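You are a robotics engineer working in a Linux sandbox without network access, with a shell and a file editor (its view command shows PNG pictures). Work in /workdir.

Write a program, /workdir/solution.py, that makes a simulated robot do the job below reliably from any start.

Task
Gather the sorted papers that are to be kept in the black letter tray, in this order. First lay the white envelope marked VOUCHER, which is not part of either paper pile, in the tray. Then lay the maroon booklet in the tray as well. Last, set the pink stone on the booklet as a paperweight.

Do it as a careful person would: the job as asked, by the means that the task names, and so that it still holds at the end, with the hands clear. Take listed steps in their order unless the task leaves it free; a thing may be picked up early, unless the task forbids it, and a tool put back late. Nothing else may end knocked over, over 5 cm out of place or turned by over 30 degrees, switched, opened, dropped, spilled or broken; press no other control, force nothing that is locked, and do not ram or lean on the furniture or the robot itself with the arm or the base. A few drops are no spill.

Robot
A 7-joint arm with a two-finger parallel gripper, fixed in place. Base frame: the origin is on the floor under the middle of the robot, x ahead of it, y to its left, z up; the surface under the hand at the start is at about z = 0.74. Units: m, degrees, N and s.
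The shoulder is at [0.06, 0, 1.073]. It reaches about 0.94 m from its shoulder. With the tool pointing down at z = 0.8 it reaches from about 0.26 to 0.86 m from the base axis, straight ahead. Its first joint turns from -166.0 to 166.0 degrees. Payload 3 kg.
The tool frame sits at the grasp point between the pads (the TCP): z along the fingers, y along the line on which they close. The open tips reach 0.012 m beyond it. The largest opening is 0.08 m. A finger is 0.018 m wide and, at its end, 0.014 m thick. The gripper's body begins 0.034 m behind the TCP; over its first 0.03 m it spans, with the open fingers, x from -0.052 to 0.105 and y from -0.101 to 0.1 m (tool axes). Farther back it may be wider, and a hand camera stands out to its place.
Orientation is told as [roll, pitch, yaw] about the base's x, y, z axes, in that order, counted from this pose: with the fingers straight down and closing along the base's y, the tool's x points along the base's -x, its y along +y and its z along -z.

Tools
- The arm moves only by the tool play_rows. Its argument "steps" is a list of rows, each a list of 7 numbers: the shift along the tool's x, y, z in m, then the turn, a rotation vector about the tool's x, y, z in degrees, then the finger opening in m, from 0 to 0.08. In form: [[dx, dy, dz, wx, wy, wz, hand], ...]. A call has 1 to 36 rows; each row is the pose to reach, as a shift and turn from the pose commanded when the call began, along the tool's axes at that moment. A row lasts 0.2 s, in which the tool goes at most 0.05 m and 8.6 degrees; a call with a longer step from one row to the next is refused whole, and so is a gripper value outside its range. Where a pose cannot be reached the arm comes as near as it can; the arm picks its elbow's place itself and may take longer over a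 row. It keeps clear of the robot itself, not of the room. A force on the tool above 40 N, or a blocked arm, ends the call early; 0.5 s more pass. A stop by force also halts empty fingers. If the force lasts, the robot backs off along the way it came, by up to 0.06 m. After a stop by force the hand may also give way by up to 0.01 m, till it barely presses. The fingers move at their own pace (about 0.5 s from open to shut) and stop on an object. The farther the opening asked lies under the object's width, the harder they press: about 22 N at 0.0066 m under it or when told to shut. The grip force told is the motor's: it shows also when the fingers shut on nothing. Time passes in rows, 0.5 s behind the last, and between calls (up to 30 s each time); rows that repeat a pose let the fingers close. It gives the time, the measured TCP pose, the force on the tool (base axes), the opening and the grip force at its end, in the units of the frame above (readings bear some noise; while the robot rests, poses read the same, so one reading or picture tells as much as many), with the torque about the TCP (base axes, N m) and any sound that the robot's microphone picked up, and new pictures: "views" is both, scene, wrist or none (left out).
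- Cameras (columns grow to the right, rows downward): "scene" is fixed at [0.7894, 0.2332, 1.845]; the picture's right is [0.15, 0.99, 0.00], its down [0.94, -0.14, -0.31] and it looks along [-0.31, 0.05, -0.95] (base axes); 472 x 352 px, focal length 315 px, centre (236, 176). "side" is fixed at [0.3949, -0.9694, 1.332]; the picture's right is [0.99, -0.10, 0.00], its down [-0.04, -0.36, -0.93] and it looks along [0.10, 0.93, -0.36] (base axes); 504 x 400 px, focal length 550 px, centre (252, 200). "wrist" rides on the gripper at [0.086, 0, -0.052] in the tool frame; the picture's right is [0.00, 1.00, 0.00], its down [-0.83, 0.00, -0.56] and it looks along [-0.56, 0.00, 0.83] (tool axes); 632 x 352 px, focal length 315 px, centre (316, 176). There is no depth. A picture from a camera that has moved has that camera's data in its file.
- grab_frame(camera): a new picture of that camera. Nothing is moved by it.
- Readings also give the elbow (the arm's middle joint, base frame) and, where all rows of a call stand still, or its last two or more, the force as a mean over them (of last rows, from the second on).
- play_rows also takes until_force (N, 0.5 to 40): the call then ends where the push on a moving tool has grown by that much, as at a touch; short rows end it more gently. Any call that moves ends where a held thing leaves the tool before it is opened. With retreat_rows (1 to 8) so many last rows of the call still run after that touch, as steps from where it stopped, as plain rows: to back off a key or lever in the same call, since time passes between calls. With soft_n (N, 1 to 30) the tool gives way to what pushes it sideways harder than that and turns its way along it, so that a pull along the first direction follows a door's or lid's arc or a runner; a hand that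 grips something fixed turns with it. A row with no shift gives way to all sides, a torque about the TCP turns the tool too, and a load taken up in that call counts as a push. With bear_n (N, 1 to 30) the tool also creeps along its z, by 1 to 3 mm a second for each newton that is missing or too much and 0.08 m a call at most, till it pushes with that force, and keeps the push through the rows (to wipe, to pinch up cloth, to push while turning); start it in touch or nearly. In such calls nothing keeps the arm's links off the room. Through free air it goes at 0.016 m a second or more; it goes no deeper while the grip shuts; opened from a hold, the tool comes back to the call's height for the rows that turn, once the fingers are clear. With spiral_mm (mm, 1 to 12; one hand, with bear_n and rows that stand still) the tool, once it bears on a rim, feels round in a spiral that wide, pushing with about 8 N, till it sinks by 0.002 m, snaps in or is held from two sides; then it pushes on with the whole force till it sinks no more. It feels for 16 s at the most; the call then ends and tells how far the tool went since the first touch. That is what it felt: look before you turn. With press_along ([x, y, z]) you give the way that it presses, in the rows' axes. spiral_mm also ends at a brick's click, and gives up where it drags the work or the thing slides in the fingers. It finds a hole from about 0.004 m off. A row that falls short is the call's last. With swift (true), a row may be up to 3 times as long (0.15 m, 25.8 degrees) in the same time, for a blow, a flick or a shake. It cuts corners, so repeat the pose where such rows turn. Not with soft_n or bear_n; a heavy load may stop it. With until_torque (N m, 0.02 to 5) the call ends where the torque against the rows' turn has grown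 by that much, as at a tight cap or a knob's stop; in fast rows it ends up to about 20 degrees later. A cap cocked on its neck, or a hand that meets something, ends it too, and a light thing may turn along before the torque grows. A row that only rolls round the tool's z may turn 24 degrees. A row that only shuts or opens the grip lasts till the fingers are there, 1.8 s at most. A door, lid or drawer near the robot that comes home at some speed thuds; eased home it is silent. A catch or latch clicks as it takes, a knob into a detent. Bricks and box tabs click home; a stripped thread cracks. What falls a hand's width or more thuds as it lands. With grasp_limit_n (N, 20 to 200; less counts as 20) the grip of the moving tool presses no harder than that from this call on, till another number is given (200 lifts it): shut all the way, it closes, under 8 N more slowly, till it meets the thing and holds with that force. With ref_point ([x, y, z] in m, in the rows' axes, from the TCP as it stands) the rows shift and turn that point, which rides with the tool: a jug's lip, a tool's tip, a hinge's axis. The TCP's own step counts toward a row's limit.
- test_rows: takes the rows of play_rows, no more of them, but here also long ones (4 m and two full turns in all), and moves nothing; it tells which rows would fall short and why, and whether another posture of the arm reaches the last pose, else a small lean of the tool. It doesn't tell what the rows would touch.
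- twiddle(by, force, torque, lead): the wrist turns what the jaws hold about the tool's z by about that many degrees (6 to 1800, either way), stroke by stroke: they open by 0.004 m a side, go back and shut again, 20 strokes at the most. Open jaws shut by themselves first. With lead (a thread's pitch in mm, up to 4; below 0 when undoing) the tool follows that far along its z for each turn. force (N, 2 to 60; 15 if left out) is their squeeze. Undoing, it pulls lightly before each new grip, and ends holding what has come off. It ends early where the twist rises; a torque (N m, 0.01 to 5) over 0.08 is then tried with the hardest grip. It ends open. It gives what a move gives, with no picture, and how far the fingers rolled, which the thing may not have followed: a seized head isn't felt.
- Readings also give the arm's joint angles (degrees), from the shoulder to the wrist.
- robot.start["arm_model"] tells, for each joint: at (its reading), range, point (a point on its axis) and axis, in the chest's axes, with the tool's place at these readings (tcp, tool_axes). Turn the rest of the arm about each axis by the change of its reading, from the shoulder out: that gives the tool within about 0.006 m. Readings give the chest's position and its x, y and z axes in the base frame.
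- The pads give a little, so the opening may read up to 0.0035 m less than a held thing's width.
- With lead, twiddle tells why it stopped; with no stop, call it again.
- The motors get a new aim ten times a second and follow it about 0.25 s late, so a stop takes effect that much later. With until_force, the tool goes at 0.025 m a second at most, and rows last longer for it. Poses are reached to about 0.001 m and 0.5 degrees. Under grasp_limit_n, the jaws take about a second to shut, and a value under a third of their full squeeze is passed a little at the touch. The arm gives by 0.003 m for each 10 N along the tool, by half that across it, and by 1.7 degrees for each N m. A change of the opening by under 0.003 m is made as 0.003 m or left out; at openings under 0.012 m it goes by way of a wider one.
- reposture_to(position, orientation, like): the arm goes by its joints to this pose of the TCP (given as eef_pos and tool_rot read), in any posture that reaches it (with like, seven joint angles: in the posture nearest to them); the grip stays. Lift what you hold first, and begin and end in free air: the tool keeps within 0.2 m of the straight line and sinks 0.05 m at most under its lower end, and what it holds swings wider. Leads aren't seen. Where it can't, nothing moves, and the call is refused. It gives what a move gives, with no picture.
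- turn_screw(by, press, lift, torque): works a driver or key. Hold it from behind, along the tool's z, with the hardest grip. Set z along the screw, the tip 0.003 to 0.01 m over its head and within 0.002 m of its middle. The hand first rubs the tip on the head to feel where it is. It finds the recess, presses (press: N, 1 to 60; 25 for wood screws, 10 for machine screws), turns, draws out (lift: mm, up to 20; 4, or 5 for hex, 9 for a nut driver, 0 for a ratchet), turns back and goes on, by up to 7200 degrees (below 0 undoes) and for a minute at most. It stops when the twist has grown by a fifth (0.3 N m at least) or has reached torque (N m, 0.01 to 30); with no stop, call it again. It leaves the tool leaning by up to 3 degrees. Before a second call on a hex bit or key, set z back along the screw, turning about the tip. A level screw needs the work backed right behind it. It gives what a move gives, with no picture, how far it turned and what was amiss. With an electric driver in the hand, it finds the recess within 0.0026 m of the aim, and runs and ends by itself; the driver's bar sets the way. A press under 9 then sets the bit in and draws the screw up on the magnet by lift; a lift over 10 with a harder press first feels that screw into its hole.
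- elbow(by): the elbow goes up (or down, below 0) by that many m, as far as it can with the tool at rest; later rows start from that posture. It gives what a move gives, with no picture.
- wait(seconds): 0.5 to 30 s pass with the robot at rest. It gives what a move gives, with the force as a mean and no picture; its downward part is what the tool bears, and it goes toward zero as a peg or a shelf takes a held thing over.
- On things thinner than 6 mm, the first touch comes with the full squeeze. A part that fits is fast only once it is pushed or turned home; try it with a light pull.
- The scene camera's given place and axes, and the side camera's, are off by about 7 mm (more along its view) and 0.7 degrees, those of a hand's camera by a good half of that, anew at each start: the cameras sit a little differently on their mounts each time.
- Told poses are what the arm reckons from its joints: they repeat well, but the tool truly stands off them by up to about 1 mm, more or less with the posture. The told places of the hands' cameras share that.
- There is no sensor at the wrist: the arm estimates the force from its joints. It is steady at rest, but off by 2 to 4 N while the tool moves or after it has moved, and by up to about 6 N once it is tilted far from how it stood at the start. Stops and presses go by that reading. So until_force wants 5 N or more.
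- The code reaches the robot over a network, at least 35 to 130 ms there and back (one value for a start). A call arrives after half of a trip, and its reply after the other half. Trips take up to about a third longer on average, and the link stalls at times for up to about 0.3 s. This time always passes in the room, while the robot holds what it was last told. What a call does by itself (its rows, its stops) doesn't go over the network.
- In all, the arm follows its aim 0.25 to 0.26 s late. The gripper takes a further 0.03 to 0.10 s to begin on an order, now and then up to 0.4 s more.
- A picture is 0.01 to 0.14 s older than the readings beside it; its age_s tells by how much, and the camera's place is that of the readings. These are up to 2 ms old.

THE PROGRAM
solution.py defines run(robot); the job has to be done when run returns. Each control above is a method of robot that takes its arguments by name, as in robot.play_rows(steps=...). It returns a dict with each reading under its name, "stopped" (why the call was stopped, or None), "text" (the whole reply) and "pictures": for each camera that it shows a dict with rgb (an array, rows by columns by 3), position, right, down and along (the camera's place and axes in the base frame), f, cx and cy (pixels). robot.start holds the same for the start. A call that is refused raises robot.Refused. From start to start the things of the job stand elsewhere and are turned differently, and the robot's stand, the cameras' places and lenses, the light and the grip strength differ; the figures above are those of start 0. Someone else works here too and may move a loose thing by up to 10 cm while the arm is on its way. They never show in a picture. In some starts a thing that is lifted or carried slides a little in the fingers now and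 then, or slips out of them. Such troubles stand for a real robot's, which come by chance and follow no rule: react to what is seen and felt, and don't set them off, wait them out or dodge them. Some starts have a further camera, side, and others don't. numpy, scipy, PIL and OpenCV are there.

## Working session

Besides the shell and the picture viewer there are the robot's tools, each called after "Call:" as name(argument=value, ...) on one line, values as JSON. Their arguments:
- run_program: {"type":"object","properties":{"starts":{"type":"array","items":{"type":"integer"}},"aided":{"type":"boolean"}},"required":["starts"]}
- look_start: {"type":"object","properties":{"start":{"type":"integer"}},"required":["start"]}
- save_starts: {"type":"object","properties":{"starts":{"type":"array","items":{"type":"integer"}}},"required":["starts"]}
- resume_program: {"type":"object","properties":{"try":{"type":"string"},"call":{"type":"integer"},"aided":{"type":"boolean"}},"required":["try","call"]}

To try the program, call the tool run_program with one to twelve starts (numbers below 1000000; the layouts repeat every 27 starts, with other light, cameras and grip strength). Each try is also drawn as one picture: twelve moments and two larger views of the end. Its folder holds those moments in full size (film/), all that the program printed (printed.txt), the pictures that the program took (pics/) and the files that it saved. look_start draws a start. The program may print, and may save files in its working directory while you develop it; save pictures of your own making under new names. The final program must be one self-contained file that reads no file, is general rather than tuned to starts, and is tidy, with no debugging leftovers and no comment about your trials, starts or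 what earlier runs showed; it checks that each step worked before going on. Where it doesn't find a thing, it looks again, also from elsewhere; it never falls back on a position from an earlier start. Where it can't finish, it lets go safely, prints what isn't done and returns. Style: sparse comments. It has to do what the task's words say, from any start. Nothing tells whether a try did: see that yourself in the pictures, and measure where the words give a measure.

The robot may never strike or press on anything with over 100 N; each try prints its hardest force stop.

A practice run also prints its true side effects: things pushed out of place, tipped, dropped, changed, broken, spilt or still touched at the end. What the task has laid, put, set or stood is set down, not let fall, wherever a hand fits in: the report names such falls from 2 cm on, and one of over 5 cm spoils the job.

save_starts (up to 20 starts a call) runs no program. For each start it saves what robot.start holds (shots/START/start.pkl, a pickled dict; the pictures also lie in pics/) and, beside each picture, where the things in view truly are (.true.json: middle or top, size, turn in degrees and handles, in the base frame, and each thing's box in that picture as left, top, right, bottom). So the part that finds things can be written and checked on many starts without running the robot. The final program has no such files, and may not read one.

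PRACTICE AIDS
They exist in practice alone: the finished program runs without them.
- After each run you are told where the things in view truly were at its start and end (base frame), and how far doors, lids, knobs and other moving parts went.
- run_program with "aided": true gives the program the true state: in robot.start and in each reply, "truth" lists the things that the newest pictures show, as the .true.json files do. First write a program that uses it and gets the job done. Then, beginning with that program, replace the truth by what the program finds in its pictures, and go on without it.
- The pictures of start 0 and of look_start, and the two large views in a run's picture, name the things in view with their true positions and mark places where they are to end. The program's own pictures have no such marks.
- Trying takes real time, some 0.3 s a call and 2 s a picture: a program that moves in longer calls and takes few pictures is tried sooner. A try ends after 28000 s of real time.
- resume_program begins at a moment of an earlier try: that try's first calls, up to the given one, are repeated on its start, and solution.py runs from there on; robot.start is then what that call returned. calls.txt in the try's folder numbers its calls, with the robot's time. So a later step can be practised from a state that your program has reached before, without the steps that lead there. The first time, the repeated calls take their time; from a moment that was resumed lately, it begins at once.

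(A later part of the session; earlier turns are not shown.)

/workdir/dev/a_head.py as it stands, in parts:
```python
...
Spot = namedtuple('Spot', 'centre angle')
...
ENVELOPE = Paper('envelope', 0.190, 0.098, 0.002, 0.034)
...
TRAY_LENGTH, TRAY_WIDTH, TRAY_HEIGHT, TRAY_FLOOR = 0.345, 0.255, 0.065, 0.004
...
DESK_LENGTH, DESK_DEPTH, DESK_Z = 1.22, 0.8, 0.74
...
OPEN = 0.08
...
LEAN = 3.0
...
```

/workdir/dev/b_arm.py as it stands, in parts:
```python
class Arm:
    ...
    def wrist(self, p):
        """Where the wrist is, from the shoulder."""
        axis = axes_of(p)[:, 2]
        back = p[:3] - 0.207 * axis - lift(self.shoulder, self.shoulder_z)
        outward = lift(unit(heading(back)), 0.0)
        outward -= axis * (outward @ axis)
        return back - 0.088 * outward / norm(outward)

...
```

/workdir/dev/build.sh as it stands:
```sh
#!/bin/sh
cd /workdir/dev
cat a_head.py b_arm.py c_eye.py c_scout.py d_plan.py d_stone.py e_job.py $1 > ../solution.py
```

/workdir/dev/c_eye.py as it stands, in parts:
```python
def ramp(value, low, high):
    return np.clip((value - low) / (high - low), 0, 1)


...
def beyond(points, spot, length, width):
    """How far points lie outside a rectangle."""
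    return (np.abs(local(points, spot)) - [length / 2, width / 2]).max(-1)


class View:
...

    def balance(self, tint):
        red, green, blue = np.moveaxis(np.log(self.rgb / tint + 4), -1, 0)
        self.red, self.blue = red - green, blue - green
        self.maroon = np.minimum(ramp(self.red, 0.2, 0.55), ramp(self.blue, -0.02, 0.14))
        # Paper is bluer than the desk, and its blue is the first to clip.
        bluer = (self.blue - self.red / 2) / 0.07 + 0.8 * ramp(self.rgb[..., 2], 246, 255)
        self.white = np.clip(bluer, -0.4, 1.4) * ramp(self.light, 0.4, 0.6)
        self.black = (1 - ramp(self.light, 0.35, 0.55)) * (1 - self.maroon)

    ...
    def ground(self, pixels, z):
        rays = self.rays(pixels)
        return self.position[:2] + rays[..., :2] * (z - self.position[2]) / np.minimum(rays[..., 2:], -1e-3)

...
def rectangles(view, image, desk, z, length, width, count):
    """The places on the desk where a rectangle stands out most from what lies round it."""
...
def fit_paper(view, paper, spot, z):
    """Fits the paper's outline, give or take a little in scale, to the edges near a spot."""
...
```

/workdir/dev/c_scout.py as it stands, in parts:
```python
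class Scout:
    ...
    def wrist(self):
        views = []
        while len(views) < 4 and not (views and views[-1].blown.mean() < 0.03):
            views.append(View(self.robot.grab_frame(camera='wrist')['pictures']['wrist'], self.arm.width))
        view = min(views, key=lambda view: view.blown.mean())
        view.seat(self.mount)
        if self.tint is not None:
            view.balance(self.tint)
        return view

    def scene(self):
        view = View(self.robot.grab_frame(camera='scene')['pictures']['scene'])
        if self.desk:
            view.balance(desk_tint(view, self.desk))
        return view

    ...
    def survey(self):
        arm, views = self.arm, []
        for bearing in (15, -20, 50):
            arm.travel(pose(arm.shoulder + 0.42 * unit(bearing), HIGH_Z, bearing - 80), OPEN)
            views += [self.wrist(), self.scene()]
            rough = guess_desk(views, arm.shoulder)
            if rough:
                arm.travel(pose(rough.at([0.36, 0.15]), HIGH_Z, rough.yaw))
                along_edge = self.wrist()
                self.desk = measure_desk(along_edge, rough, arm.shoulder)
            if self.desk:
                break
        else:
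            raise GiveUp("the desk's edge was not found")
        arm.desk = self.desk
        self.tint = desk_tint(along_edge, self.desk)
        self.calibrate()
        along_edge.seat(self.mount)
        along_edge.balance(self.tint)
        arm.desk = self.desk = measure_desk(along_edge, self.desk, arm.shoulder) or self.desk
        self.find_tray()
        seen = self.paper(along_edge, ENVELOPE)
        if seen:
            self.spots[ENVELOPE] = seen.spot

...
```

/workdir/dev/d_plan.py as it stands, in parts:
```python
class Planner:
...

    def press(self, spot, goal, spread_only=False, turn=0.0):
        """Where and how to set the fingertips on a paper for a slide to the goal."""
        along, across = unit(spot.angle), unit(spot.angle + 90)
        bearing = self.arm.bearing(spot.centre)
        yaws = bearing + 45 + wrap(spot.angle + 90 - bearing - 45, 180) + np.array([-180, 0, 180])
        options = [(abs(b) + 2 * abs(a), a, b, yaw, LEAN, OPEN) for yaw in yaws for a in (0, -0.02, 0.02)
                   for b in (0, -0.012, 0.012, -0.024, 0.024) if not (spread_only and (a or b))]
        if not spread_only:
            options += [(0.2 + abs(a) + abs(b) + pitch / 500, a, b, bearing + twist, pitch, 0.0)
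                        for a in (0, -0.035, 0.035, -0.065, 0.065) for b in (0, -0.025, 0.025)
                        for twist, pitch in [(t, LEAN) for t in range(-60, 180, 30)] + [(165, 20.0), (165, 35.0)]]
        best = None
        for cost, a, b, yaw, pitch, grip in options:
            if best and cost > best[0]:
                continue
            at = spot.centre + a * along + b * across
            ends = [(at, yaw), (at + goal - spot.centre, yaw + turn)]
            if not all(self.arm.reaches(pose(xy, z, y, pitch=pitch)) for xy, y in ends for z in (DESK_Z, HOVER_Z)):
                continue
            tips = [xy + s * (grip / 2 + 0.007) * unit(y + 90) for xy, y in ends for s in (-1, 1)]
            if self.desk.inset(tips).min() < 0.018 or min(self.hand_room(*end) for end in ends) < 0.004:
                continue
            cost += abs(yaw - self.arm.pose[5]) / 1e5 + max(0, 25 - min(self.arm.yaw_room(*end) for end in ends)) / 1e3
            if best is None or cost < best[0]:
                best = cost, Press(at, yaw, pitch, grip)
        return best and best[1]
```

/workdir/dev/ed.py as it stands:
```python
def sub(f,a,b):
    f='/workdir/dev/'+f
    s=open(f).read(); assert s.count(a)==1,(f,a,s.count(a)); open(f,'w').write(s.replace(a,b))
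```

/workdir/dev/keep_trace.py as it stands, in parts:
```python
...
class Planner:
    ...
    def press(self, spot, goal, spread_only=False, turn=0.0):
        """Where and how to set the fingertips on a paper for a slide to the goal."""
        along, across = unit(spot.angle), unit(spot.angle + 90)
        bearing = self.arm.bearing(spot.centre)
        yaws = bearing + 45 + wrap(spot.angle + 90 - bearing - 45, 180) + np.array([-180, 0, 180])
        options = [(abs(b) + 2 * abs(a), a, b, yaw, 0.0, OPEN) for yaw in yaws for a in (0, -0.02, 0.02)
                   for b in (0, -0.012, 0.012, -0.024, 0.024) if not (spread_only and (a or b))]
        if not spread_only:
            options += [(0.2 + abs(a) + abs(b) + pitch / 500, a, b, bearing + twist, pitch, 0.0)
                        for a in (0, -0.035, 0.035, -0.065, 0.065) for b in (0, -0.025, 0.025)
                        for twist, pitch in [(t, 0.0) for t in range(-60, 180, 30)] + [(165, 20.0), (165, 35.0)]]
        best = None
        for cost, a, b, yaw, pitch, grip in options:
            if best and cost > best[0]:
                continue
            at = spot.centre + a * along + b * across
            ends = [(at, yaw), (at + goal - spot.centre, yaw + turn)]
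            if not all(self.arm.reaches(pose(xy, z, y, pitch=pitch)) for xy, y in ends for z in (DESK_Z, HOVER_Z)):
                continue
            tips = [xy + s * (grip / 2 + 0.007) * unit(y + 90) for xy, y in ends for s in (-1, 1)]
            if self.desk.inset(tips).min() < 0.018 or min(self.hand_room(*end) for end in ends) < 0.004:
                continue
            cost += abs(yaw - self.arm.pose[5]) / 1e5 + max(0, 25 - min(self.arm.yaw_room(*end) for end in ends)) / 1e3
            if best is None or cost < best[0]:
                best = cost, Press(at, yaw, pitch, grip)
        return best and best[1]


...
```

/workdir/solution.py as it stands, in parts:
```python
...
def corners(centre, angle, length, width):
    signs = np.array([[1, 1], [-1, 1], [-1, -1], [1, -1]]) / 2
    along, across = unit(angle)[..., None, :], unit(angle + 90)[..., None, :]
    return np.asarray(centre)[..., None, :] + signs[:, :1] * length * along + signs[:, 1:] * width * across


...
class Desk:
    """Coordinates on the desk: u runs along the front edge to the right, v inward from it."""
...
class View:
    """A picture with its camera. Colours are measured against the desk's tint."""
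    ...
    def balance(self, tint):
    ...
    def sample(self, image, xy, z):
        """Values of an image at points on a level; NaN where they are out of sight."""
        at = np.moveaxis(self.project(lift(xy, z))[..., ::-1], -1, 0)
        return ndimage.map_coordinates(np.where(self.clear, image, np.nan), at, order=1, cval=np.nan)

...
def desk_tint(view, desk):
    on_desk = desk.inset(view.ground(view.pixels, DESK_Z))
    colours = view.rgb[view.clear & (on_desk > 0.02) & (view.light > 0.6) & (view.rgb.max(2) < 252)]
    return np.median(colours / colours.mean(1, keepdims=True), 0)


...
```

Call:
run_program(starts=[108,109,110,111,112,113,114,115,116,117,118,120], aided=false)

```text
start 108: the program ran to its end; ended at 322 s after 191 calls; force stops 0; side effects: none; picture: runs/046_start108/film.png
truly, at the start (base frame, m): voucher envelope middle [0.741, -0.017, 0.741], turned -117.0 degrees; letter tray top [0.332, 0.426, 0.744], turned -42.0 degrees; maroon booklet middle [0.624, 0.16, 0.742], turned -107.0 degrees; rose quartz stone middle [0.277, 0.782, 0.803], turned -40.0 degrees; letter tray middle [0.332, 0.426, 0.773], turned -42.0 degrees
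truly, at the end (base frame, m): voucher envelope middle [0.304, 0.397, 0.745], turned 138.0 degrees; letter tray top [0.332, 0.426, 0.744], turned -42.0 degrees; maroon booklet middle [0.297, 0.395, 0.747], turned 49.0 degrees; rose quartz stone middle [0.295, 0.396, 0.778], turned -120.0 degrees; letter tray middle [0.332, 0.426, 0.772], turned -42.0 degrees
truly, parts that move: button of the front black pen slides from 0 (shut) to 6 (open) mm: -0 at the start, -0 to -0 on the way, -0 at the end; button of the side black pen slides from 0 (shut) to 6 (open) mm: -0 at the start, -0 to -0 on the way, -0 at the end; button of the rear black pen slides from 0 (shut) to 6 (open) mm: -0 at the start, -0 to -0 on the way, -0 at the end; button of the blue pen slides from 0 (shut) to 6 (open) mm: -0 at the start, -0 to -0 on the way, -0 at the end; top pages of the notebook turns from 0 (shut) to 178 (open) degrees: -0 at the start, -0 to -0 on the way, -0 at the end; near louvred closet door turns from 0 (shut) to 75 (open) degrees: 0 at the start, 0 to 0 on the way, 0 at the end

start 109: the program ran to its end; ended at 329 s after 231 calls; force stops 1, the hardest at 40 N; side effects: none; picture: runs/046_start109/film.png
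truly, at the start (base frame, m): voucher envelope middle [0.796, 0.036, 0.741], turned 151.0 degrees; letter tray top [0.276, 0.371, 0.744], turned -135.0 degrees; maroon booklet middle [0.61, 0.151, 0.742], turned 126.0 degrees; rose quartz stone middle [0.312, 0.817, 0.803], turned -40.0 degrees
truly, at the end (base frame, m): voucher envelope middle [0.241, 0.405, 0.745], turned -135.0 degrees; letter tray top [0.276, 0.371, 0.744], turned -135.0 degrees; maroon booklet middle [0.237, 0.413, 0.747], turned 135.0 degrees; rose quartz stone middle [0.235, 0.417, 0.778], turned -140.0 degrees; letter tray middle [0.276, 0.371, 0.772], turned -135.0 degrees
truly, parts that move: button of the front black pen slides from 0 (shut) to 6 (open) mm: -0 at the start, -0 to -0 on the way, -0 at the end; button of the side black pen slides from 0 (shut) to 6 (open) mm: -0 at the start, -0 to -0 on the way, -0 at the end; button of the rear black pen slides from 0 (shut) to 6 (open) mm: -0 at the start, -0 to -0 on the way, -0 at the end; button of the blue pen slides from 0 (shut) to 6 (open) mm: -0 at the start, -0 to -0 on the way, -0 at the end; top pages of the notebook turns from 0 (shut) to 178 (open) degrees: -0 at the start, -0 to -0 on the way, -0 at the end; near louvred closet door turns from 0 (shut) to 75 (open) degrees: 0 at the start, 0 to 0 on the way, 0 at the end

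start 110: the program ran to its end; ended at 369 s after 229 calls; force stops 0; side effects: none; picture: runs/046_start110/film.png
truly, at the start (base frame, m): voucher envelope middle [0.691, -0.05, 0.741], turned 13.0 degrees; letter tray top [0.35, 0.245, 0.744], turned 21.0 degrees; maroon booklet middle [0.543, 0.051, 0.742], turned -45.0 degrees; rose quartz stone middle [0.312, 0.746, 0.803], turned -40.0 degrees
truly, at the end (base frame, m): voucher envelope middle [0.336, 0.29, 0.745], turned 20.0 degrees; letter tray top [0.35, 0.245, 0.744], turned 21.0 degrees; maroon booklet middle [0.333, 0.295, 0.747], turned 110.0 degrees; rose quartz stone middle [0.331, 0.296, 0.778], turned -161.0 degrees; letter tray middle [0.35, 0.245, 0.772], turned 21.0 degrees
truly, parts that move: button of the front black pen slides from 0 (shut) to 6 (open) mm: -0 at the start, -0 to -0 on the way, -0 at the end; button of the rear black pen slides from 0 (shut) to 6 (open) mm: -0 at the start, -0 to -0 on the way, -0 at the end; button of the side black pen slides from 0 (shut) to 6 (open) mm: -0 at the start, -0 to -0 on the way, -0 at the end; button of the blue pen slides from 0 (shut) to 6 (open) mm: -0 at the start, -0 to -0 on the way, -0 at the end; closet side desk drawer slides from 0 (shut) to 300 (open) mm: 0 at the start, 0 to 0 on the way, 0 at the end; top pages of the notebook turns from 0 (shut) to 178 (open) degrees: -0 at the start, -0 to -0 on the way, -0 at the end; near louvred closet door turns from 0 (shut) to 75 (open) degrees: 0 at the start, 0 to 0 on the way, 0 at the end

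start 111: the program ran to its end; ended at 249 s after 184 calls; force stops 0; side effects: none; picture: runs/046_start111/film.png
truly, at the start (base frame, m): voucher envelope middle [0.44, -0.506, 0.741], turned -177.0 degrees; letter tray top [0.426, 0.094, 0.744], turned 79.0 degrees; maroon booklet middle [0.365, -0.195, 0.742], turned 151.0 degrees; rose quartz stone middle [0.748, 0.407, 0.803], turned -85.0 degrees; letter tray middle [0.426, 0.094, 0.772], turned 79.0 degrees; note sheet middle [0.728, 0.237, 0.74], its own corners [[0.68, 0.313, 0.74], [0.639, 0.222, 0.74], [0.776, 0.161, 0.74], [0.817, 0.252, 0.74]], 100% lying open
truly, at the end (base frame, m): voucher envelope middle [0.385, 0.105, 0.745], turned 78.0 degrees; letter tray top [0.426, 0.094, 0.744], turned 79.0 degrees; maroon booklet middle [0.365, -0.195, 0.742], turned 151.0 degrees; rose quartz stone middle [0.748, 0.407, 0.803], turned -85.0 degrees; letter tray middle [0.426, 0.094, 0.772], turned 79.0 degrees; note sheet middle [0.728, 0.237, 0.74], its own corners [[0.68, 0.313, 0.74], [0.639, 0.222, 0.74], [0.776, 0.161, 0.74], [0.817, 0.252, 0.74]], 100% lying open
truly, parts that move: button of the front black pen slides from 0 (shut) to 6 (open) mm: -0 at the start, -0 to -0 on the way, -0 at the end; button of the side black pen slides from 0 (shut) to 6 (open) mm: -0 at the start, -0 to -0 on the way, -0 at the end; button of the rear black pen slides from 0 (shut) to 6 (open) mm: -0 at the start, -0 to -0 on the way, -0 at the end; button of the blue pen slides from 0 (shut) to 6 (open) mm: -0 at the start, -0 to -0 on the way, -0 at the end; near louvred closet door turns from 0 (shut) to 75 (open) degrees: 0 at the start, 0 to 0 on the way, 0 at the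 end
Not done (the envelope was not found): the envelope is not in the tray; the booklet is not in the tray; the stone is not on the booklet

start 112: the program ran to its end; ended at 683 s after 442 calls; force stops 0; side effects: rose quartz tipped; picture: runs/046_start112/film.png
truly, at the start (base frame, m): voucher envelope middle [0.367, -0.534, 0.741], turned 81.0 degrees; letter tray top [0.445, 0.044, 0.744], turned 99.0 degrees; maroon booklet middle [0.31, -0.305, 0.742], turned -153.0 degrees; rose quartz stone middle [0.698, 0.307, 0.803], turned -85.0 degrees; letter tray middle [0.445, 0.044, 0.773], turned 99.0 degrees; note sheet middle [0.678, 0.137, 0.74], its own corners [[0.63, 0.213, 0.74], [0.589, 0.122, 0.74], [0.726, 0.06, 0.74], [0.767, 0.152, 0.74]], 100% lying open; navy box lid middle [0.626, 0.366, 0.759], turned -92.0 degrees; stapled clinic bill middle [0.865, -0.057, 0.742], turned 76.0 degrees; dried starfish middle [0.634, 0.394, 0.783], turned -42.0 degrees; water bill envelope middle [0.896, -0.045, 0.761], turned 1.0 degrees; folded receipt middle [0.898, -0.039, 0.762], turned 0.0 degrees; stapled lease middle [0.883, -0.053, 0.743], turned 90.0 degrees
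truly, at the end (base frame, m): voucher envelope middle [0.402, 0.038, 0.745], turned -81.0 degrees; letter tray top [0.444, 0.045, 0.744], turned 99.0 degrees; maroon booklet middle [0.392, 0.038, 0.747], turned 9.0 degrees; rose quartz stone middle [0.4, 0.033, 0.773], turned 100.0 degrees; letter tray middle [0.444, 0.045, 0.772], turned 99.0 degrees; note sheet middle [0.678, 0.136, 0.74], its own corners [[0.631, 0.213, 0.74], [0.589, 0.123, 0.74], [0.724, 0.059, 0.74], [0.767, 0.15, 0.74]], 100% lying open
truly, parts that move: button of the front black pen slides from 0 (shut) to 6 (open) mm: -0 at the start, -0 to -0 on the way, -0 at the end; button of the rear black pen slides from 0 (shut) to 6 (open) mm: -0 at the start, -0 to -0 on the way, -0 at the end; button of the side black pen slides from 0 (shut) to 6 (open) mm: -0 at the start, -0 to -0 on the way, -0 at the end; top pages of the notebook turns from 0 (shut) to 178 (open) degrees: -0 at the start, -0 to -0 on the way, -0 at the end; near louvred closet door turns from 0 (shut) to 75 (open) degrees: 0 at the start, 0 to 0 on the way, 0 at the end

start 113: the program ran to its end; ended at 319 s after 183 calls; force stops 0; side effects: none; picture: runs/046_start113/film.png
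truly, at the start (base frame, m): voucher envelope middle [0.669, -0.139, 0.741], turned 53.0 degrees; letter tray top [0.334, 0.355, 0.744], turned 142.0 degrees; maroon booklet middle [0.556, 0.021, 0.742], turned -139.0 degrees; rose quartz stone middle [0.312, 0.746, 0.803], turned -40.0 degrees; letter tray middle [0.334, 0.355, 0.773], turned 142.0 degrees
truly, at the end (base frame, m): voucher envelope middle [0.307, 0.321, 0.745], turned -38.0 degrees; letter tray top [0.334, 0.355, 0.744], turned 142.0 degrees; maroon booklet middle [0.302, 0.319, 0.747], turned 52.0 degrees; rose quartz stone middle [0.301, 0.32, 0.778], turned -130.0 degrees; letter tray middle [0.334, 0.355, 0.772], turned 142.0 degrees
truly, parts that move: button of the front black pen slides from 0 (shut) to 6 (open) mm: -0 at the start, -0 to -0 on the way, -0 at the end; button of the rear black pen slides from 0 (shut) to 6 (open) mm: -0 at the start, -0 to -0 on the way, -0 at the end; button of the side black pen slides from 0 (shut) to 6 (open) mm: -0 at the start, -0 to -0 on the way, -0 at the end; top pages of the notebook turns from 0 (shut) to 178 (open) degrees: -0 at the start, -0 to -0 on the way, -0 at the end; near louvred closet door turns from 0 (shut) to 75 (open) degrees: 0 at the start, 0 to 0 on the way, 0 at the end

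start 114: the program ran to its end; ended at 309 s after 178 calls; force stops 0; side effects: none; picture: runs/046_start114/film.png
truly, at the start (base frame, m): voucher envelope middle [0.801, -0.077, 0.741], turned -26.0 degrees; letter tray top [0.341, 0.337, 0.744], turned 131.0 degrees; maroon booklet middle [0.528, 0.059, 0.742], turned 78.0 degrees; rose quartz stone middle [0.347, 0.782, 0.803], turned -40.0 degrees; letter tray middle [0.341, 0.337, 0.772], turned 131.0 degrees
truly, at the end (base frame, m): voucher envelope middle [0.309, 0.315, 0.745], turned 131.0 degrees; letter tray top [0.341, 0.337, 0.744], turned 131.0 degrees; maroon booklet middle [0.302, 0.311, 0.747], turned -139.0 degrees; rose quartz stone middle [0.298, 0.314, 0.778], turned -150.0 degrees; letter tray middle [0.341, 0.337, 0.772], turned 131.0 degrees
truly, parts that move: button of the front black pen slides from 0 (shut) to 6 (open) mm: -0 at the start, -0 to -0 on the way, -0 at the end; button of the rear black pen slides from 0 (shut) to 6 (open) mm: -0 at the start, -0 to -0 on the way, -0 at the end; button of the side black pen slides from 0 (shut) to 6 (open) mm: -0 at the start, -0 to -0 on the way, -0 at the end; closet side desk drawer slides from 0 (shut) to 300 (open) mm: 0 at the start, 0 to 0 on the way, 0 at the end; top pages of the notebook turns from 0 (shut) to 178 (open) degrees: -0 at the start, -0 to -0 on the way, -0 at the end; near louvred closet door turns from 0 (shut) to 75 (open) degrees: 0 at the start, 0 to 0 on the way, 0 at the end

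start 115: the program ran to its end; ended at 359 s after 211 calls; force stops 0; side effects: none; picture: runs/046_start115/film.png
truly, at the start (base frame, m): voucher envelope middle [0.762, -0.074, 0.741], turned 132.0 degrees; letter tray top [0.325, 0.39, 0.744], turned 35.0 degrees; maroon booklet middle [0.53, 0.192, 0.742], turned 134.0 degrees; rose quartz stone middle [0.312, 0.817, 0.803], turned -40.0 degrees; letter tray middle [0.325, 0.39, 0.772], turned 35.0 degrees; note sheet middle [0.418, 0.682, 0.74], its own corners [[0.33, 0.702, 0.74], [0.366, 0.609, 0.74], [0.506, 0.663, 0.74], [0.47, 0.756, 0.74]], 100% lying open
truly, at the end (base frame, m): voucher envelope middle [0.303, 0.43, 0.745], turned -145.0 degrees; letter tray top [0.325, 0.39, 0.744], turned 35.0 degrees; maroon booklet middle [0.3, 0.437, 0.747], turned 125.0 degrees; rose quartz stone middle [0.299, 0.44, 0.778], turned -144.0 degrees; letter tray middle [0.325, 0.39, 0.772], turned 35.0 degrees
truly, parts that move: button of the front black pen slides from 0 (shut) to 6 (open) mm: -0 at the start, -0 to -0 on the way, -0 at the end; button of the side black pen slides from 0 (shut) to 6 (open) mm: -0 at the start, -0 to -0 on the way, -0 at the end; button of the blue pen slides from 0 (shut) to 6 (open) mm: -0 at the start, -0 to -0 on the way, -0 at the end; top pages of the notebook turns from 0 (shut) to 178 (open) degrees: -0 at the start, -0 to -0 on the way, -0 at the end; near louvred closet door turns from 0 (shut) to 75 (open) degrees: 0 at the start, 0 to 0 on the way, 0 at the end

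start 116: the program ran to its end; ended at 320 s after 274 calls; force stops 0; side effects: none; picture: runs/046_start116/film.png
truly, at the start (base frame, m): voucher envelope middle [0.699, -0.046, 0.741], turned -95.0 degrees; letter tray top [0.278, 0.37, 0.744], turned 138.0 degrees; maroon booklet middle [0.552, 0.117, 0.742], turned 79.0 degrees; rose quartz stone middle [0.312, 0.746, 0.803], turned -40.0 degrees; letter tray middle [0.278, 0.37, 0.772], turned 138.0 degrees; note sheet middle [0.418, 0.612, 0.74], its own corners [[0.33, 0.632, 0.74], [0.366, 0.538, 0.74], [0.506, 0.592, 0.74], [0.47, 0.685, 0.74]], 100% lying open
truly, at the end (base frame, m): voucher envelope middle [0.253, 0.337, 0.745], turned 137.0 degrees; letter tray top [0.278, 0.37, 0.744], turned 138.0 degrees; maroon booklet middle [0.249, 0.333, 0.747], turned -133.0 degrees; rose quartz stone middle [0.251, 0.334, 0.778], turned -130.0 degrees; letter tray middle [0.278, 0.37, 0.772], turned 138.0 degrees
truly, parts that move: button of the front black pen slides from 0 (shut) to 6 (open) mm: -0 at the start, -0 to -0 on the way, -0 at the end; button of the rear black pen slides from 0 (shut) to 6 (open) mm: -0 at the start, -0 to -0 on the way, -0 at the end; button of the side black pen slides from 0 (shut) to 6 (open) mm: -0 at the start, -0 to -0 on the way, -0 at the end; button of the blue pen slides from 0 (shut) to 6 (open) mm: -0 at the start, -0 to -0 on the way, -0 at the end; top pages of the notebook turns from 0 (shut) to 178 (open) degrees: -0 at the start, -0 to -0 on the way, -0 at the end; near louvred closet door turns from 0 (shut) to 75 (open) degrees: 0 at the start, 0 to 0 on the way, 0 at the end

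start 117: the program ran to its end; ended at 333 s after 264 calls; force stops 1, the hardest at 40 N; side effects: none; picture: runs/046_start117/film.png
truly, at the start (base frame, m): voucher envelope middle [0.775, 0.038, 0.741], turned -76.0 degrees; letter tray top [0.372, 0.367, 0.744], turned -47.0 degrees; maroon booklet middle [0.51, 0.132, 0.742], turned 16.0 degrees; rose quartz stone middle [0.312, 0.817, 0.803], turned -40.0 degrees; letter tray middle [0.372, 0.367, 0.772], turned -47.0 degrees; note sheet middle [0.418, 0.683, 0.74], its own corners [[0.33, 0.702, 0.74], [0.366, 0.609, 0.74], [0.506, 0.663, 0.74], [0.47, 0.756, 0.74]], 100% lying open
truly, at the end (base frame, m): voucher envelope middle [0.341, 0.342, 0.745], turned 133.0 degrees; letter tray top [0.372, 0.367, 0.744], turned -47.0 degrees; maroon booklet middle [0.339, 0.335, 0.747], turned -137.0 degrees; rose quartz stone middle [0.336, 0.337, 0.778], turned -130.0 degrees; letter tray middle [0.372, 0.367, 0.772], turned -47.0 degrees
truly, parts that move: button of the front black pen slides from 0 (shut) to 6 (open) mm: -0 at the start, -0 to -0 on the way, -0 at the end; button of the side black pen slides from 0 (shut) to 6 (open) mm: -0 at the start, -0 to -0 on the way, -0 at the end; button of the rear black pen slides from 0 (shut) to 6 (open) mm: -0 at the start, -0 to -0 on the way, -0 at the end; closet side desk drawer slides from 0 (shut) to 300 (open) mm: 0 at the start, 0 to 0 on the way, 0 at the end; top pages of the notebook turns from 0 (shut) to 178 (open) degrees: -0 at the start, -0 to -0 on the way, -0 at the end; near louvred closet door turns from 0 (shut) to 75 (open) degrees: 0 at the start, 0 to 0 on the way, 0 at the end

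start 118: the program ran to its end; ended at 33 s after 23 calls; force stops 0; side effects: none; picture: runs/046_start118/film.png
truly, at the start (base frame, m): voucher envelope middle [0.818, -0.115, 0.741], turned -142.0 degrees; letter tray top [0.36, 0.398, 0.744], turned -39.0 degrees; maroon booklet middle [0.595, 0.168, 0.742], turned 64.0 degrees; rose quartz stone middle [0.312, 0.746, 0.803], turned -40.0 degrees; letter tray middle [0.36, 0.398, 0.773], turned -39.0 degrees; note sheet middle [0.418, 0.612, 0.74], its own corners [[0.33, 0.631, 0.74], [0.366, 0.538, 0.74], [0.506, 0.592, 0.74], [0.47, 0.685, 0.74]], 100% lying open
truly, at the end (base frame, m): voucher envelope middle [0.818, -0.115, 0.741], turned -142.0 degrees; letter tray top [0.36, 0.398, 0.744], turned -39.0 degrees; maroon booklet middle [0.595, 0.168, 0.742], turned 64.0 degrees; rose quartz stone middle [0.312, 0.746, 0.803], turned -40.0 degrees; button of the front black pen middle [0.941, 0.123, 0.867], slid to -0.0 (shut 0.0, open 0.006); green highlighter cap middle [0.923, 0.153, 0.847], turned -118.0 degrees; brown paper bag middle [0.923, -0.385, 0.885]; black pen middle [0.936, 0.152, 0.803], turned -145.0 degrees; black pen middle [0.95, 0.149, 0.8], turned -164.0 degrees; teal marker cap middle [0.937, 0.19, 0.857], turned -119.0 degrees; blue pen middle [0.961, 0.152, 0.801], turned -163.0 degrees; speckled pen cup middle [0.951, 0.161, 0.79], turned -45.0 degrees
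truly, parts that move: button of the front black pen slides from 0 (shut) to 6 (open) mm: -0 at the start, -0 to -0 on the way, -0 at the end; button of the side black pen slides from 0 (shut) to 6 (open) mm: -0 at the start, -0 to -0 on the way, -0 at the end; button of the rear black pen slides from 0 (shut) to 6 (open) mm: -0 at the start, -0 to -0 on the way, -0 at the end
Not done (the envelope is out of reach): the envelope is not in the tray; the booklet is not in the tray; the stone is not on the booklet

start 120: the program ran to its end; ended at 330 s after 195 calls; force stops 0; side effects: none; picture: runs/046_start120/film.png
truly, at the start (base frame, m): voucher envelope middle [0.819, -0.184, 0.741], turned -96.0 degrees; letter tray top [0.34, 0.32, 0.744], turned 41.0 degrees; maroon booklet middle [0.722, 0.091, 0.742], turned 78.0 degrees; rose quartz stone middle [0.383, 0.746, 0.803], turned -40.0 degrees; letter tray middle [0.34, 0.32, 0.772], turned 41.0 degrees; note sheet middle [0.489, 0.612, 0.74], its own corners [[0.401, 0.631, 0.74], [0.437, 0.538, 0.74], [0.577, 0.592, 0.74], [0.541, 0.685, 0.74]], 100% lying open
truly, at the end (base frame, m): voucher envelope middle [0.312, 0.357, 0.745], turned 40.0 degrees; letter tray top [0.34, 0.32, 0.744], turned 41.0 degrees; maroon booklet middle [0.309, 0.361, 0.747], turned 130.0 degrees; rose quartz stone middle [0.307, 0.365, 0.778], turned -140.0 degrees; letter tray middle [0.34, 0.32, 0.772], turned 41.0 degrees
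truly, parts that move: button of the front black pen slides from 0 (shut) to 6 (open) mm: -0 at the start, -0 to -0 on the way, -0 at the end; button of the side black pen slides from 0 (shut) to 6 (open) mm: -0 at the start, -0 to -0 on the way, -0 at the end; button of the blue pen slides from 0 (shut) to 6 (open) mm: -0 at the start, -0 to -0 on the way, -0 at the end; top pages of the notebook turns from 0 (shut) to 178 (open) degrees: -0 at the start, -0 to -0 on the way, -0 at the end; near louvred closet door turns from 0 (shut) to 75 (open) degrees: 0 at the start, 0 to 0 on the way, 0 at the end
```

```bash
cd /workdir; ls runs/046_start111/pics | grep png | tr '\n' ' ' | cut -c1-900; echo; python3 - <<'E'
import cv2,glob,numpy as np
f=sorted(glob.glob('runs/046_start111/pics/*wrist.png'))
print(len(f))
ims=[cv2.resize(cv2.imread(x),None,fx=.25,fy=.25,interpolation=cv2.INTER_AREA) for x in f[:48]]
for im,x in zip(ims,f): cv2.putText(im,x.split('/')[-1][:3],(2,12),0,.4,(0,0,255))
while len(ims)%8: ims.append(ims[0]*0)
cv2.imwrite('/tmp/m.png',np.vstack([np.hstack(ims[k:k+8]) for k in range(0,len(ims),8)]))
E
```

```text
000_scene.png 000_side.png 000_wrist.png 002_wrist.png 003_scene.png 005_wrist.png 006_scene.png 008_wrist.png 010_wrist.png 013_wrist.png 014_wrist.png 015_wrist.png 017_wrist.png 020_wrist.png 022_wrist.png 023_wrist.png 024_wrist.png 025_wrist.png 029_wrist.png 030_scene.png 034_wrist.png 036_wrist.png 037_wrist.png 038_wrist.png 042_wrist.png 051_wrist.png 053_wrist.png 062_wrist.png 065_wrist.png 073_wrist.png 076_wrist.png 084_wrist.png 087_wrist.png 088_wrist.png 098_wrist.png 100_wrist.png 101_wrist.png 104_wrist.png 107_wrist.png 108_wrist.png 109_wrist.png 110_wrist.png 119_wrist.png 121_wrist.png 131_wrist.png 144_wrist.png 146_wrist.png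 148_wrist.png 149_scene.png 151_wrist.png 153_wrist.png 154_wrist.png 156_wrist.png 159_wrist.png 160_wrist.png 162_wrist.png 164_wrist.png 166_wrist.png 168_wrist.png 170_wrist.png 171_scene.png 174_wrist.png 175_wrist.png 178_wrist.png 181_w

69
```

View /tmp/m.png

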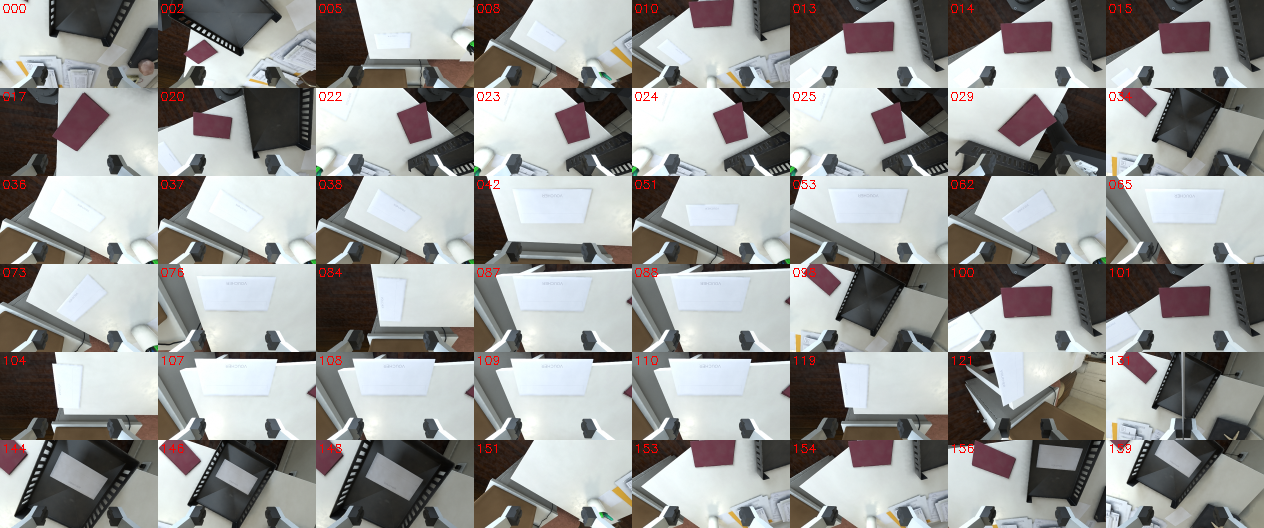

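View /workdir/runs/046_start112/film.png

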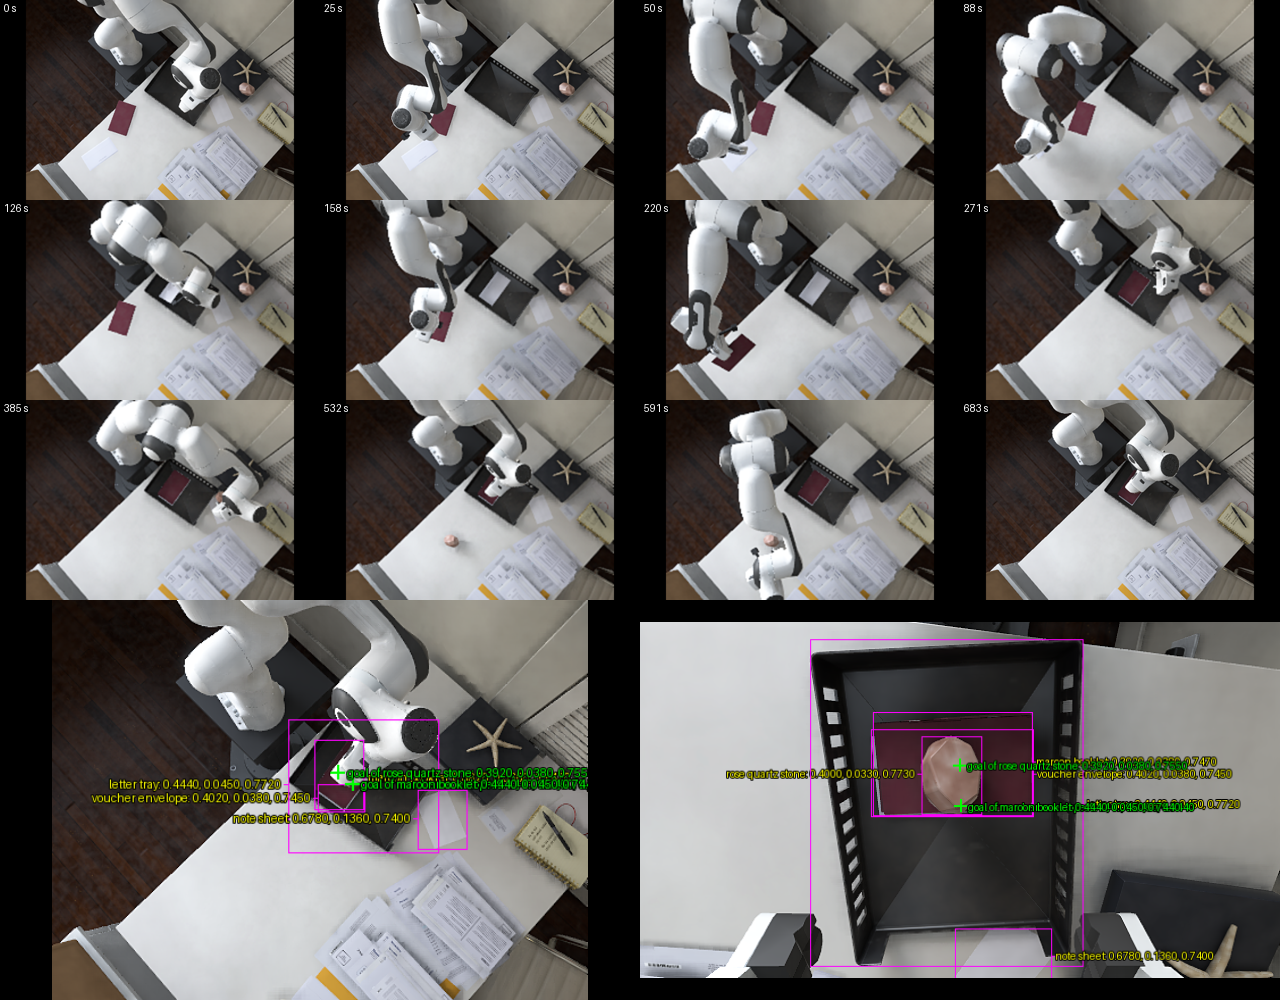

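```bash
cd /workdir; cat runs/046_start111/pics/144_wrist.json | head -c 500; echo; cat > /tmp/t111.py <<'E'
import sys,json,numpy as np,cv2
sys.path.insert(0,'/workdir')
from solution import *
from PIL import Image
np.set_printoptions(precision=3,suppress=True)
def load(n,cam='wrist',d='046_start111'):
    p=json.load(open(f'/workdir/runs/{d}/pics/{n:03d}_{cam}.json')); p['rgb']=np.array(Image.open(f'/workdir/runs/{d}/pics/{n:03d}_{cam}.png').convert('RGB')); return p
if __name__=='__main__':
    desk=Desk(-90,[0.29,0.0],0.66)
    for n in (5,8,10,144,146,148,159):
        v=View(load(n),0.08); t=desk_tint(v,desk)
        if n==5: tint=t
        v.balance(tint)
        c=(0.44,-0.506) if n<100 else (0.385,0.105)
        pts=corners(np.array(c),3 if n<100 else 78,.1,.05)
        f=lambda im: np.nanmean(v.sample(im,pts,.745)).round(3)
        print(n,'tint',t,'rgb',[f(v.rgb[...,k]) for k in range(3)],'light',f(v.light),'blue',f(v.blue),'red',f(v.red),'white',f(v.white))
E
python3 /tmp/t111.py
```

```text
{"position": [0.3372, 0.0879, 1.0268], "right": [-0.3051, 0.9524, -0.0008], "down": [0.9219, 0.2956, 0.2507], "along": [0.239, 0.0758, -0.9681], "f": 315.2, "cx": 316.0, "cy": 176.0, "age_s": 0.027}
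5 tint [0.975 1.015 1.01 ] rgb [np.float32(237.044), np.float32(249.281), np.float32(254.713)] light 1.012 blue 0.026 red -0.01 white 1.21
8 tint [0.977 1.015 1.008] rgb [np.float32(229.636), np.float32(241.112), np.float32(253.3)] light 1.025 blue 0.053 red -0.009 white 1.383
10 tint [0.979 1.014 1.007] rgb [np.float32(233.017), np.float32(244.915), np.float32(254.644)] light 1.035 blue 0.043 red -0.01 white 1.344
144 tint [0.986 1.014 1.006] rgb [np.float32(162.89), np.float32(166.133), np.float32(169.204)] light 0.718 blue 0.022 red 0.02 white 0.17
146 tint [0.982 1.016 1.003] rgb [np.float32(169.846), np.float32(174.273), np.float32(178.713)] light 0.719 blue 0.029 red 0.014 white 0.309
148 tint [0.987 1.014 1.005] rgb [np.float32(145.191), np.float32(148.039), np.float32(150.856)] light 0.716 blue 0.022 red 0.02 white 0.173
159 tint [1.002 1.019 0.979] rgb [np.float32(177.016), np.float32(182.026), np.float32(187.182)] light 0.753 blue 0.031 red 0.012 white 0.363
```

```bash
cd /workdir/dev; python3 - <<'E'
from ed import sub
sub('c_eye.py', "    def balance(self, tint):\n", "    def balance(self, tint, tray):\n")
sub('c_eye.py', """        self.black = (1 -""", """        if tray is not None:
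            # In the tray's shade it loses that blue, but nothing else there is light.
            floor = beyond(self.ground(self.pixels, DESK_Z + TRAY_FLOOR), tray, TRAY_LENGTH, TRAY_WIDTH) < -0.005
            self.white[floor] = ramp(self.light[floor], 0.4, 0.6)
        self.black = (1 -""")
sub('c_scout.py', "            view.balance(self.tint)\n", "            view.balance(self.tint, self.tray)\n")
sub('c_scout.py', "view.balance(desk_tint(view, self.desk))", "view.balance(desk_tint(view, self.desk), self.tray)")
sub('c_scout.py', "along_edge.balance(self.tint)", "along_edge.balance(self.tint, None)")
sub('d_plan.py', """        options = [(abs(b) + 2 * abs(a), a, b, yaw, LEAN, OPEN) for yaw in yaws for a in (0, -0.02, 0.02)
                   for b in (0, -0.012, 0.012, -0.024, 0.024) if not (spread_only and (a or b))]
        if not spread_only:
            options += [""", """        options = [(0.01, 0, 0, yaw, 0.0, OPEN) for yaw in yaws]
        if not turning:
            options += [(abs(b) + 2 * abs(a) + 0.01 * (pitch == 0), a, b, yaw, pitch, OPEN) for yaw in yaws
                        for a in (0, -0.02, 0.02) for b in (0, -0.012, 0.012, -0.024, 0.024) for pitch in (LEAN, 0.0)]
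            options += [""")
sub('d_plan.py', "goal, spread_only=False, turn=0.0)", "goal, turning=False, turn=0.0)")
sub('d_plan.py', "[(t, LEAN) for t in range(-60, 180, 30)]", "[(t, 0.0) for t in range(-60, 180, 30)]")
E
./build.sh f_trace.py; cd ..; python3 - <<'E'
import sys; sys.path.insert(0,'/tmp')
import os; os.chdir('/tmp')
from t111 import *
desk=Desk(-90,[0.29,0.0],0.66); tray=Spot(np.array([0.426,0.094]),79+270)
for n in (144,146,148,156,159):
    v=View(load(n),0.08); v.balance(np.array([.975,1.015,1.01]),tray)
    for spot in rectangles(v,v.white,desk,DESK_Z,.19,.098,3):
        s=fit_paper(v,ENVELOPE,spot,.746); print(n, s and (s.spot,s.sure,s.support))
E
```

```text
144 (Spot(centre=array([0.383, 0.102]), angle=np.float64(77.8248829870896)), np.True_, np.float64(1.0))
144 (Spot(centre=array([0.36 , 0.002]), angle=np.float64(76.10092805896768)), np.False_, np.float64(0.23958333333333331))
144 (Spot(centre=array([0.398, 0.169]), angle=np.float64(77.82934464952851)), np.False_, np.float64(0.5104166666666666))
146 (Spot(centre=array([0.383, 0.102]), angle=np.float64(77.85914078605401)), np.True_, np.float64(1.0))
146 (Spot(centre=array([0.383, 0.102]), angle=np.float64(77.80306771540688)), np.False_, np.float64(0.20833333333333334))
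146 (Spot(centre=array([0.358, 0.   ]), angle=np.float64(75.21921203254271)), np.False_, np.float64(0.2708333333333333))
148 (Spot(centre=array([0.383, 0.102]), angle=np.float64(77.82704044125822)), np.True_, np.float64(1.0))
148 (Spot(centre=array([0.389, 0.13 ]), angle=np.float64(77.72632717243084)), np.False_, np.float64(0.25))
148 (Spot(centre=array([ 0.36, -0.  ]), angle=np.float64(76.32660588275093)), np.False_, np.float64(0.22916666666666669))
156 (Spot(centre=array([0.385, 0.102]), angle=np.float64(77.87369499106443)), np.True_, np.float64(1.0))
156 (Spot(centre=array([ 0.769, -0.149]), angle=np.float64(91.79684263207632)), np.False_, np.float64(0.3229166666666667))
156 (Spot(centre=array([ 0.789, -0.049]), angle=np.float64(74.38569563596509)), np.False_, np.float64(0.2604166666666667))
159 (Spot(centre=array([0.383, 0.103]), angle=np.float64(77.9385305067187)), np.True_, np.float64(0.875))
159 (Spot(centre=array([ 0.775, -0.149]), angle=np.float64(-89.59719440666831)), np.False_, np.float64(0.3020833333333333))
159 (Spot(centre=array([0.384, 0.106]), angle=np.float64(77.88215655227134)), np.False_, np.float64(0.20833333333333334))
```

Call:
run_program(starts=[111,112,118], aided=true)

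```text
start 111: the program ran to its end; ended at 341 s after 209 calls; force stops 1, the hardest at 40 N; side effects: none; picture: runs/047_start111/film.png
truly, at the start (base frame, m): voucher envelope middle [0.44, -0.506, 0.741], turned -177.0 degrees; letter tray top [0.426, 0.094, 0.744], turned 79.0 degrees; maroon booklet middle [0.365, -0.195, 0.742], turned 151.0 degrees; rose quartz stone middle [0.748, 0.407, 0.803], turned -85.0 degrees; letter tray middle [0.426, 0.094, 0.772], turned 79.0 degrees; note sheet middle [0.728, 0.237, 0.74], its own corners [[0.68, 0.313, 0.74], [0.639, 0.222, 0.74], [0.776, 0.161, 0.74], [0.817, 0.252, 0.74]], 100% lying open
truly, at the end (base frame, m): voucher envelope middle [0.388, 0.106, 0.745], turned 78.0 degrees; letter tray top [0.426, 0.094, 0.744], turned 79.0 degrees; maroon booklet middle [0.377, 0.109, 0.747], turned -12.0 degrees; rose quartz stone middle [0.376, 0.11, 0.778], turned 165.0 degrees; letter tray middle [0.426, 0.094, 0.772], turned 79.0 degrees
truly, parts that move: button of the front black pen slides from 0 (shut) to 6 (open) mm: -0 at the start, -0 to -0 on the way, -0 at the end; button of the side black pen slides from 0 (shut) to 6 (open) mm: -0 at the start, -0 to -0 on the way, -0 at the end; button of the rear black pen slides from 0 (shut) to 6 (open) mm: -0 at the start, -0 to -0 on the way, -0 at the end; button of the blue pen slides from 0 (shut) to 6 (open) mm: -0 at the start, -0 to -0 on the way, -0 at the end; top pages of the notebook turns from 0 (shut) to 178 (open) degrees: -0 at the start, -0 to -0 on the way, -0 at the end; near louvred closet door turns from 0 (shut) to 75 (open) degrees: 0 at the start, 0 to 0 on the way, 0 at the end

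start 112: the program ran to its end; ended at 305 s after 183 calls; force stops 1, the hardest at 40 N; side effects: none; picture: runs/047_start112/film.png
truly, at the start (base frame, m): voucher envelope middle [0.367, -0.534, 0.741], turned 81.0 degrees; letter tray top [0.445, 0.044, 0.744], turned 99.0 degrees; maroon booklet middle [0.31, -0.305, 0.742], turned -153.0 degrees; rose quartz stone middle [0.698, 0.307, 0.803], turned -85.0 degrees; letter tray middle [0.445, 0.044, 0.773], turned 99.0 degrees; note sheet middle [0.678, 0.137, 0.74], its own corners [[0.63, 0.213, 0.74], [0.589, 0.122, 0.74], [0.726, 0.06, 0.74], [0.767, 0.152, 0.74]], 100% lying open; navy box lid middle [0.626, 0.366, 0.759], turned -92.0 degrees; stapled clinic bill middle [0.865, -0.057, 0.742], turned 76.0 degrees; dried starfish middle [0.634, 0.394, 0.783], turned -42.0 degrees; water bill envelope middle [0.896, -0.045, 0.761], turned 1.0 degrees; folded receipt middle [0.898, -0.039, 0.762], turned 0.0 degrees; stapled lease middle [0.883, -0.053, 0.743], turned 90.0 degrees
truly, at the end (base frame, m): voucher envelope middle [0.403, 0.038, 0.745], turned -80.0 degrees; letter tray top [0.445, 0.044, 0.744], turned 99.0 degrees; maroon booklet middle [0.392, 0.04, 0.747], turned 9.0 degrees; rose quartz stone middle [0.39, 0.039, 0.778], turned -87.0 degrees; letter tray middle [0.445, 0.044, 0.772], turned 99.0 degrees; note sheet middle [0.678, 0.137, 0.74], its own corners [[0.63, 0.213, 0.74], [0.589, 0.122, 0.74], [0.726, 0.06, 0.74], [0.767, 0.152, 0.74]], 100% lying open
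truly, parts that move: button of the front black pen slides from 0 (shut) to 6 (open) mm: -0 at the start, -0 to -0 on the way, -0 at the end; button of the rear black pen slides from 0 (shut) to 6 (open) mm: -0 at the start, -0 to -0 on the way, -0 at the end; button of the side black pen slides from 0 (shut) to 6 (open) mm: -0 at the start, -0 to -0 on the way, -0 at the end; top pages of the notebook turns from 0 (shut) to 178 (open) degrees: -0 at the start, -0 to -0 on the way, -0 at the end; near louvred closet door turns from 0 (shut) to 75 (open) degrees: 0 at the start, 0 to 0 on the way, 0 at the end

start 118: the program ran to its end; ended at 344 s after 193 calls; force stops 0; side effects: none; picture: runs/047_start118/film.png
truly, at the start (base frame, m): voucher envelope middle [0.818, -0.115, 0.741], turned -142.0 degrees; letter tray top [0.36, 0.398, 0.744], turned -39.0 degrees; maroon booklet middle [0.595, 0.168, 0.742], turned 64.0 degrees; rose quartz stone middle [0.312, 0.746, 0.803], turned -40.0 degrees; letter tray middle [0.36, 0.398, 0.773], turned -39.0 degrees; note sheet middle [0.418, 0.612, 0.74], its own corners [[0.33, 0.631, 0.74], [0.366, 0.538, 0.74], [0.506, 0.592, 0.74], [0.47, 0.685, 0.74]], 100% lying open
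truly, at the end (base frame, m): voucher envelope middle [0.333, 0.368, 0.745], turned -40.0 degrees; letter tray top [0.36, 0.398, 0.744], turned -39.0 degrees; maroon booklet middle [0.329, 0.366, 0.747], turned -130.0 degrees; rose quartz stone middle [0.326, 0.364, 0.778], turned -40.0 degrees; letter tray middle [0.36, 0.398, 0.772], turned -39.0 degrees; note sheet middle [0.418, 0.612, 0.74], its own corners [[0.33, 0.631, 0.74], [0.366, 0.538, 0.74], [0.506, 0.592, 0.74], [0.47, 0.685, 0.74]], 100% lying open
truly, parts that move: button of the front black pen slides from 0 (shut) to 6 (open) mm: -0 at the start, -0 to -0 on the way, -0 at the end; button of the rear black pen slides from 0 (shut) to 6 (open) mm: -0 at the start, -0 to -0 on the way, -0 at the end; button of the side black pen slides from 0 (shut) to 6 (open) mm: -0 at the start, -0 to -0 on the way, -0 at the end; button of the blue pen slides from 0 (shut) to 6 (open) mm: -0 at the start, -0 to -0 on the way, -0 at the end; top pages of the notebook turns from 0 (shut) to 178 (open) degrees: -0 at the start, -0 to -0 on the way, -0 at the end; near louvred closet door turns from 0 (shut) to 75 (open) degrees: 0 at the start, 0 to 0 on the way, 0 at the end
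```

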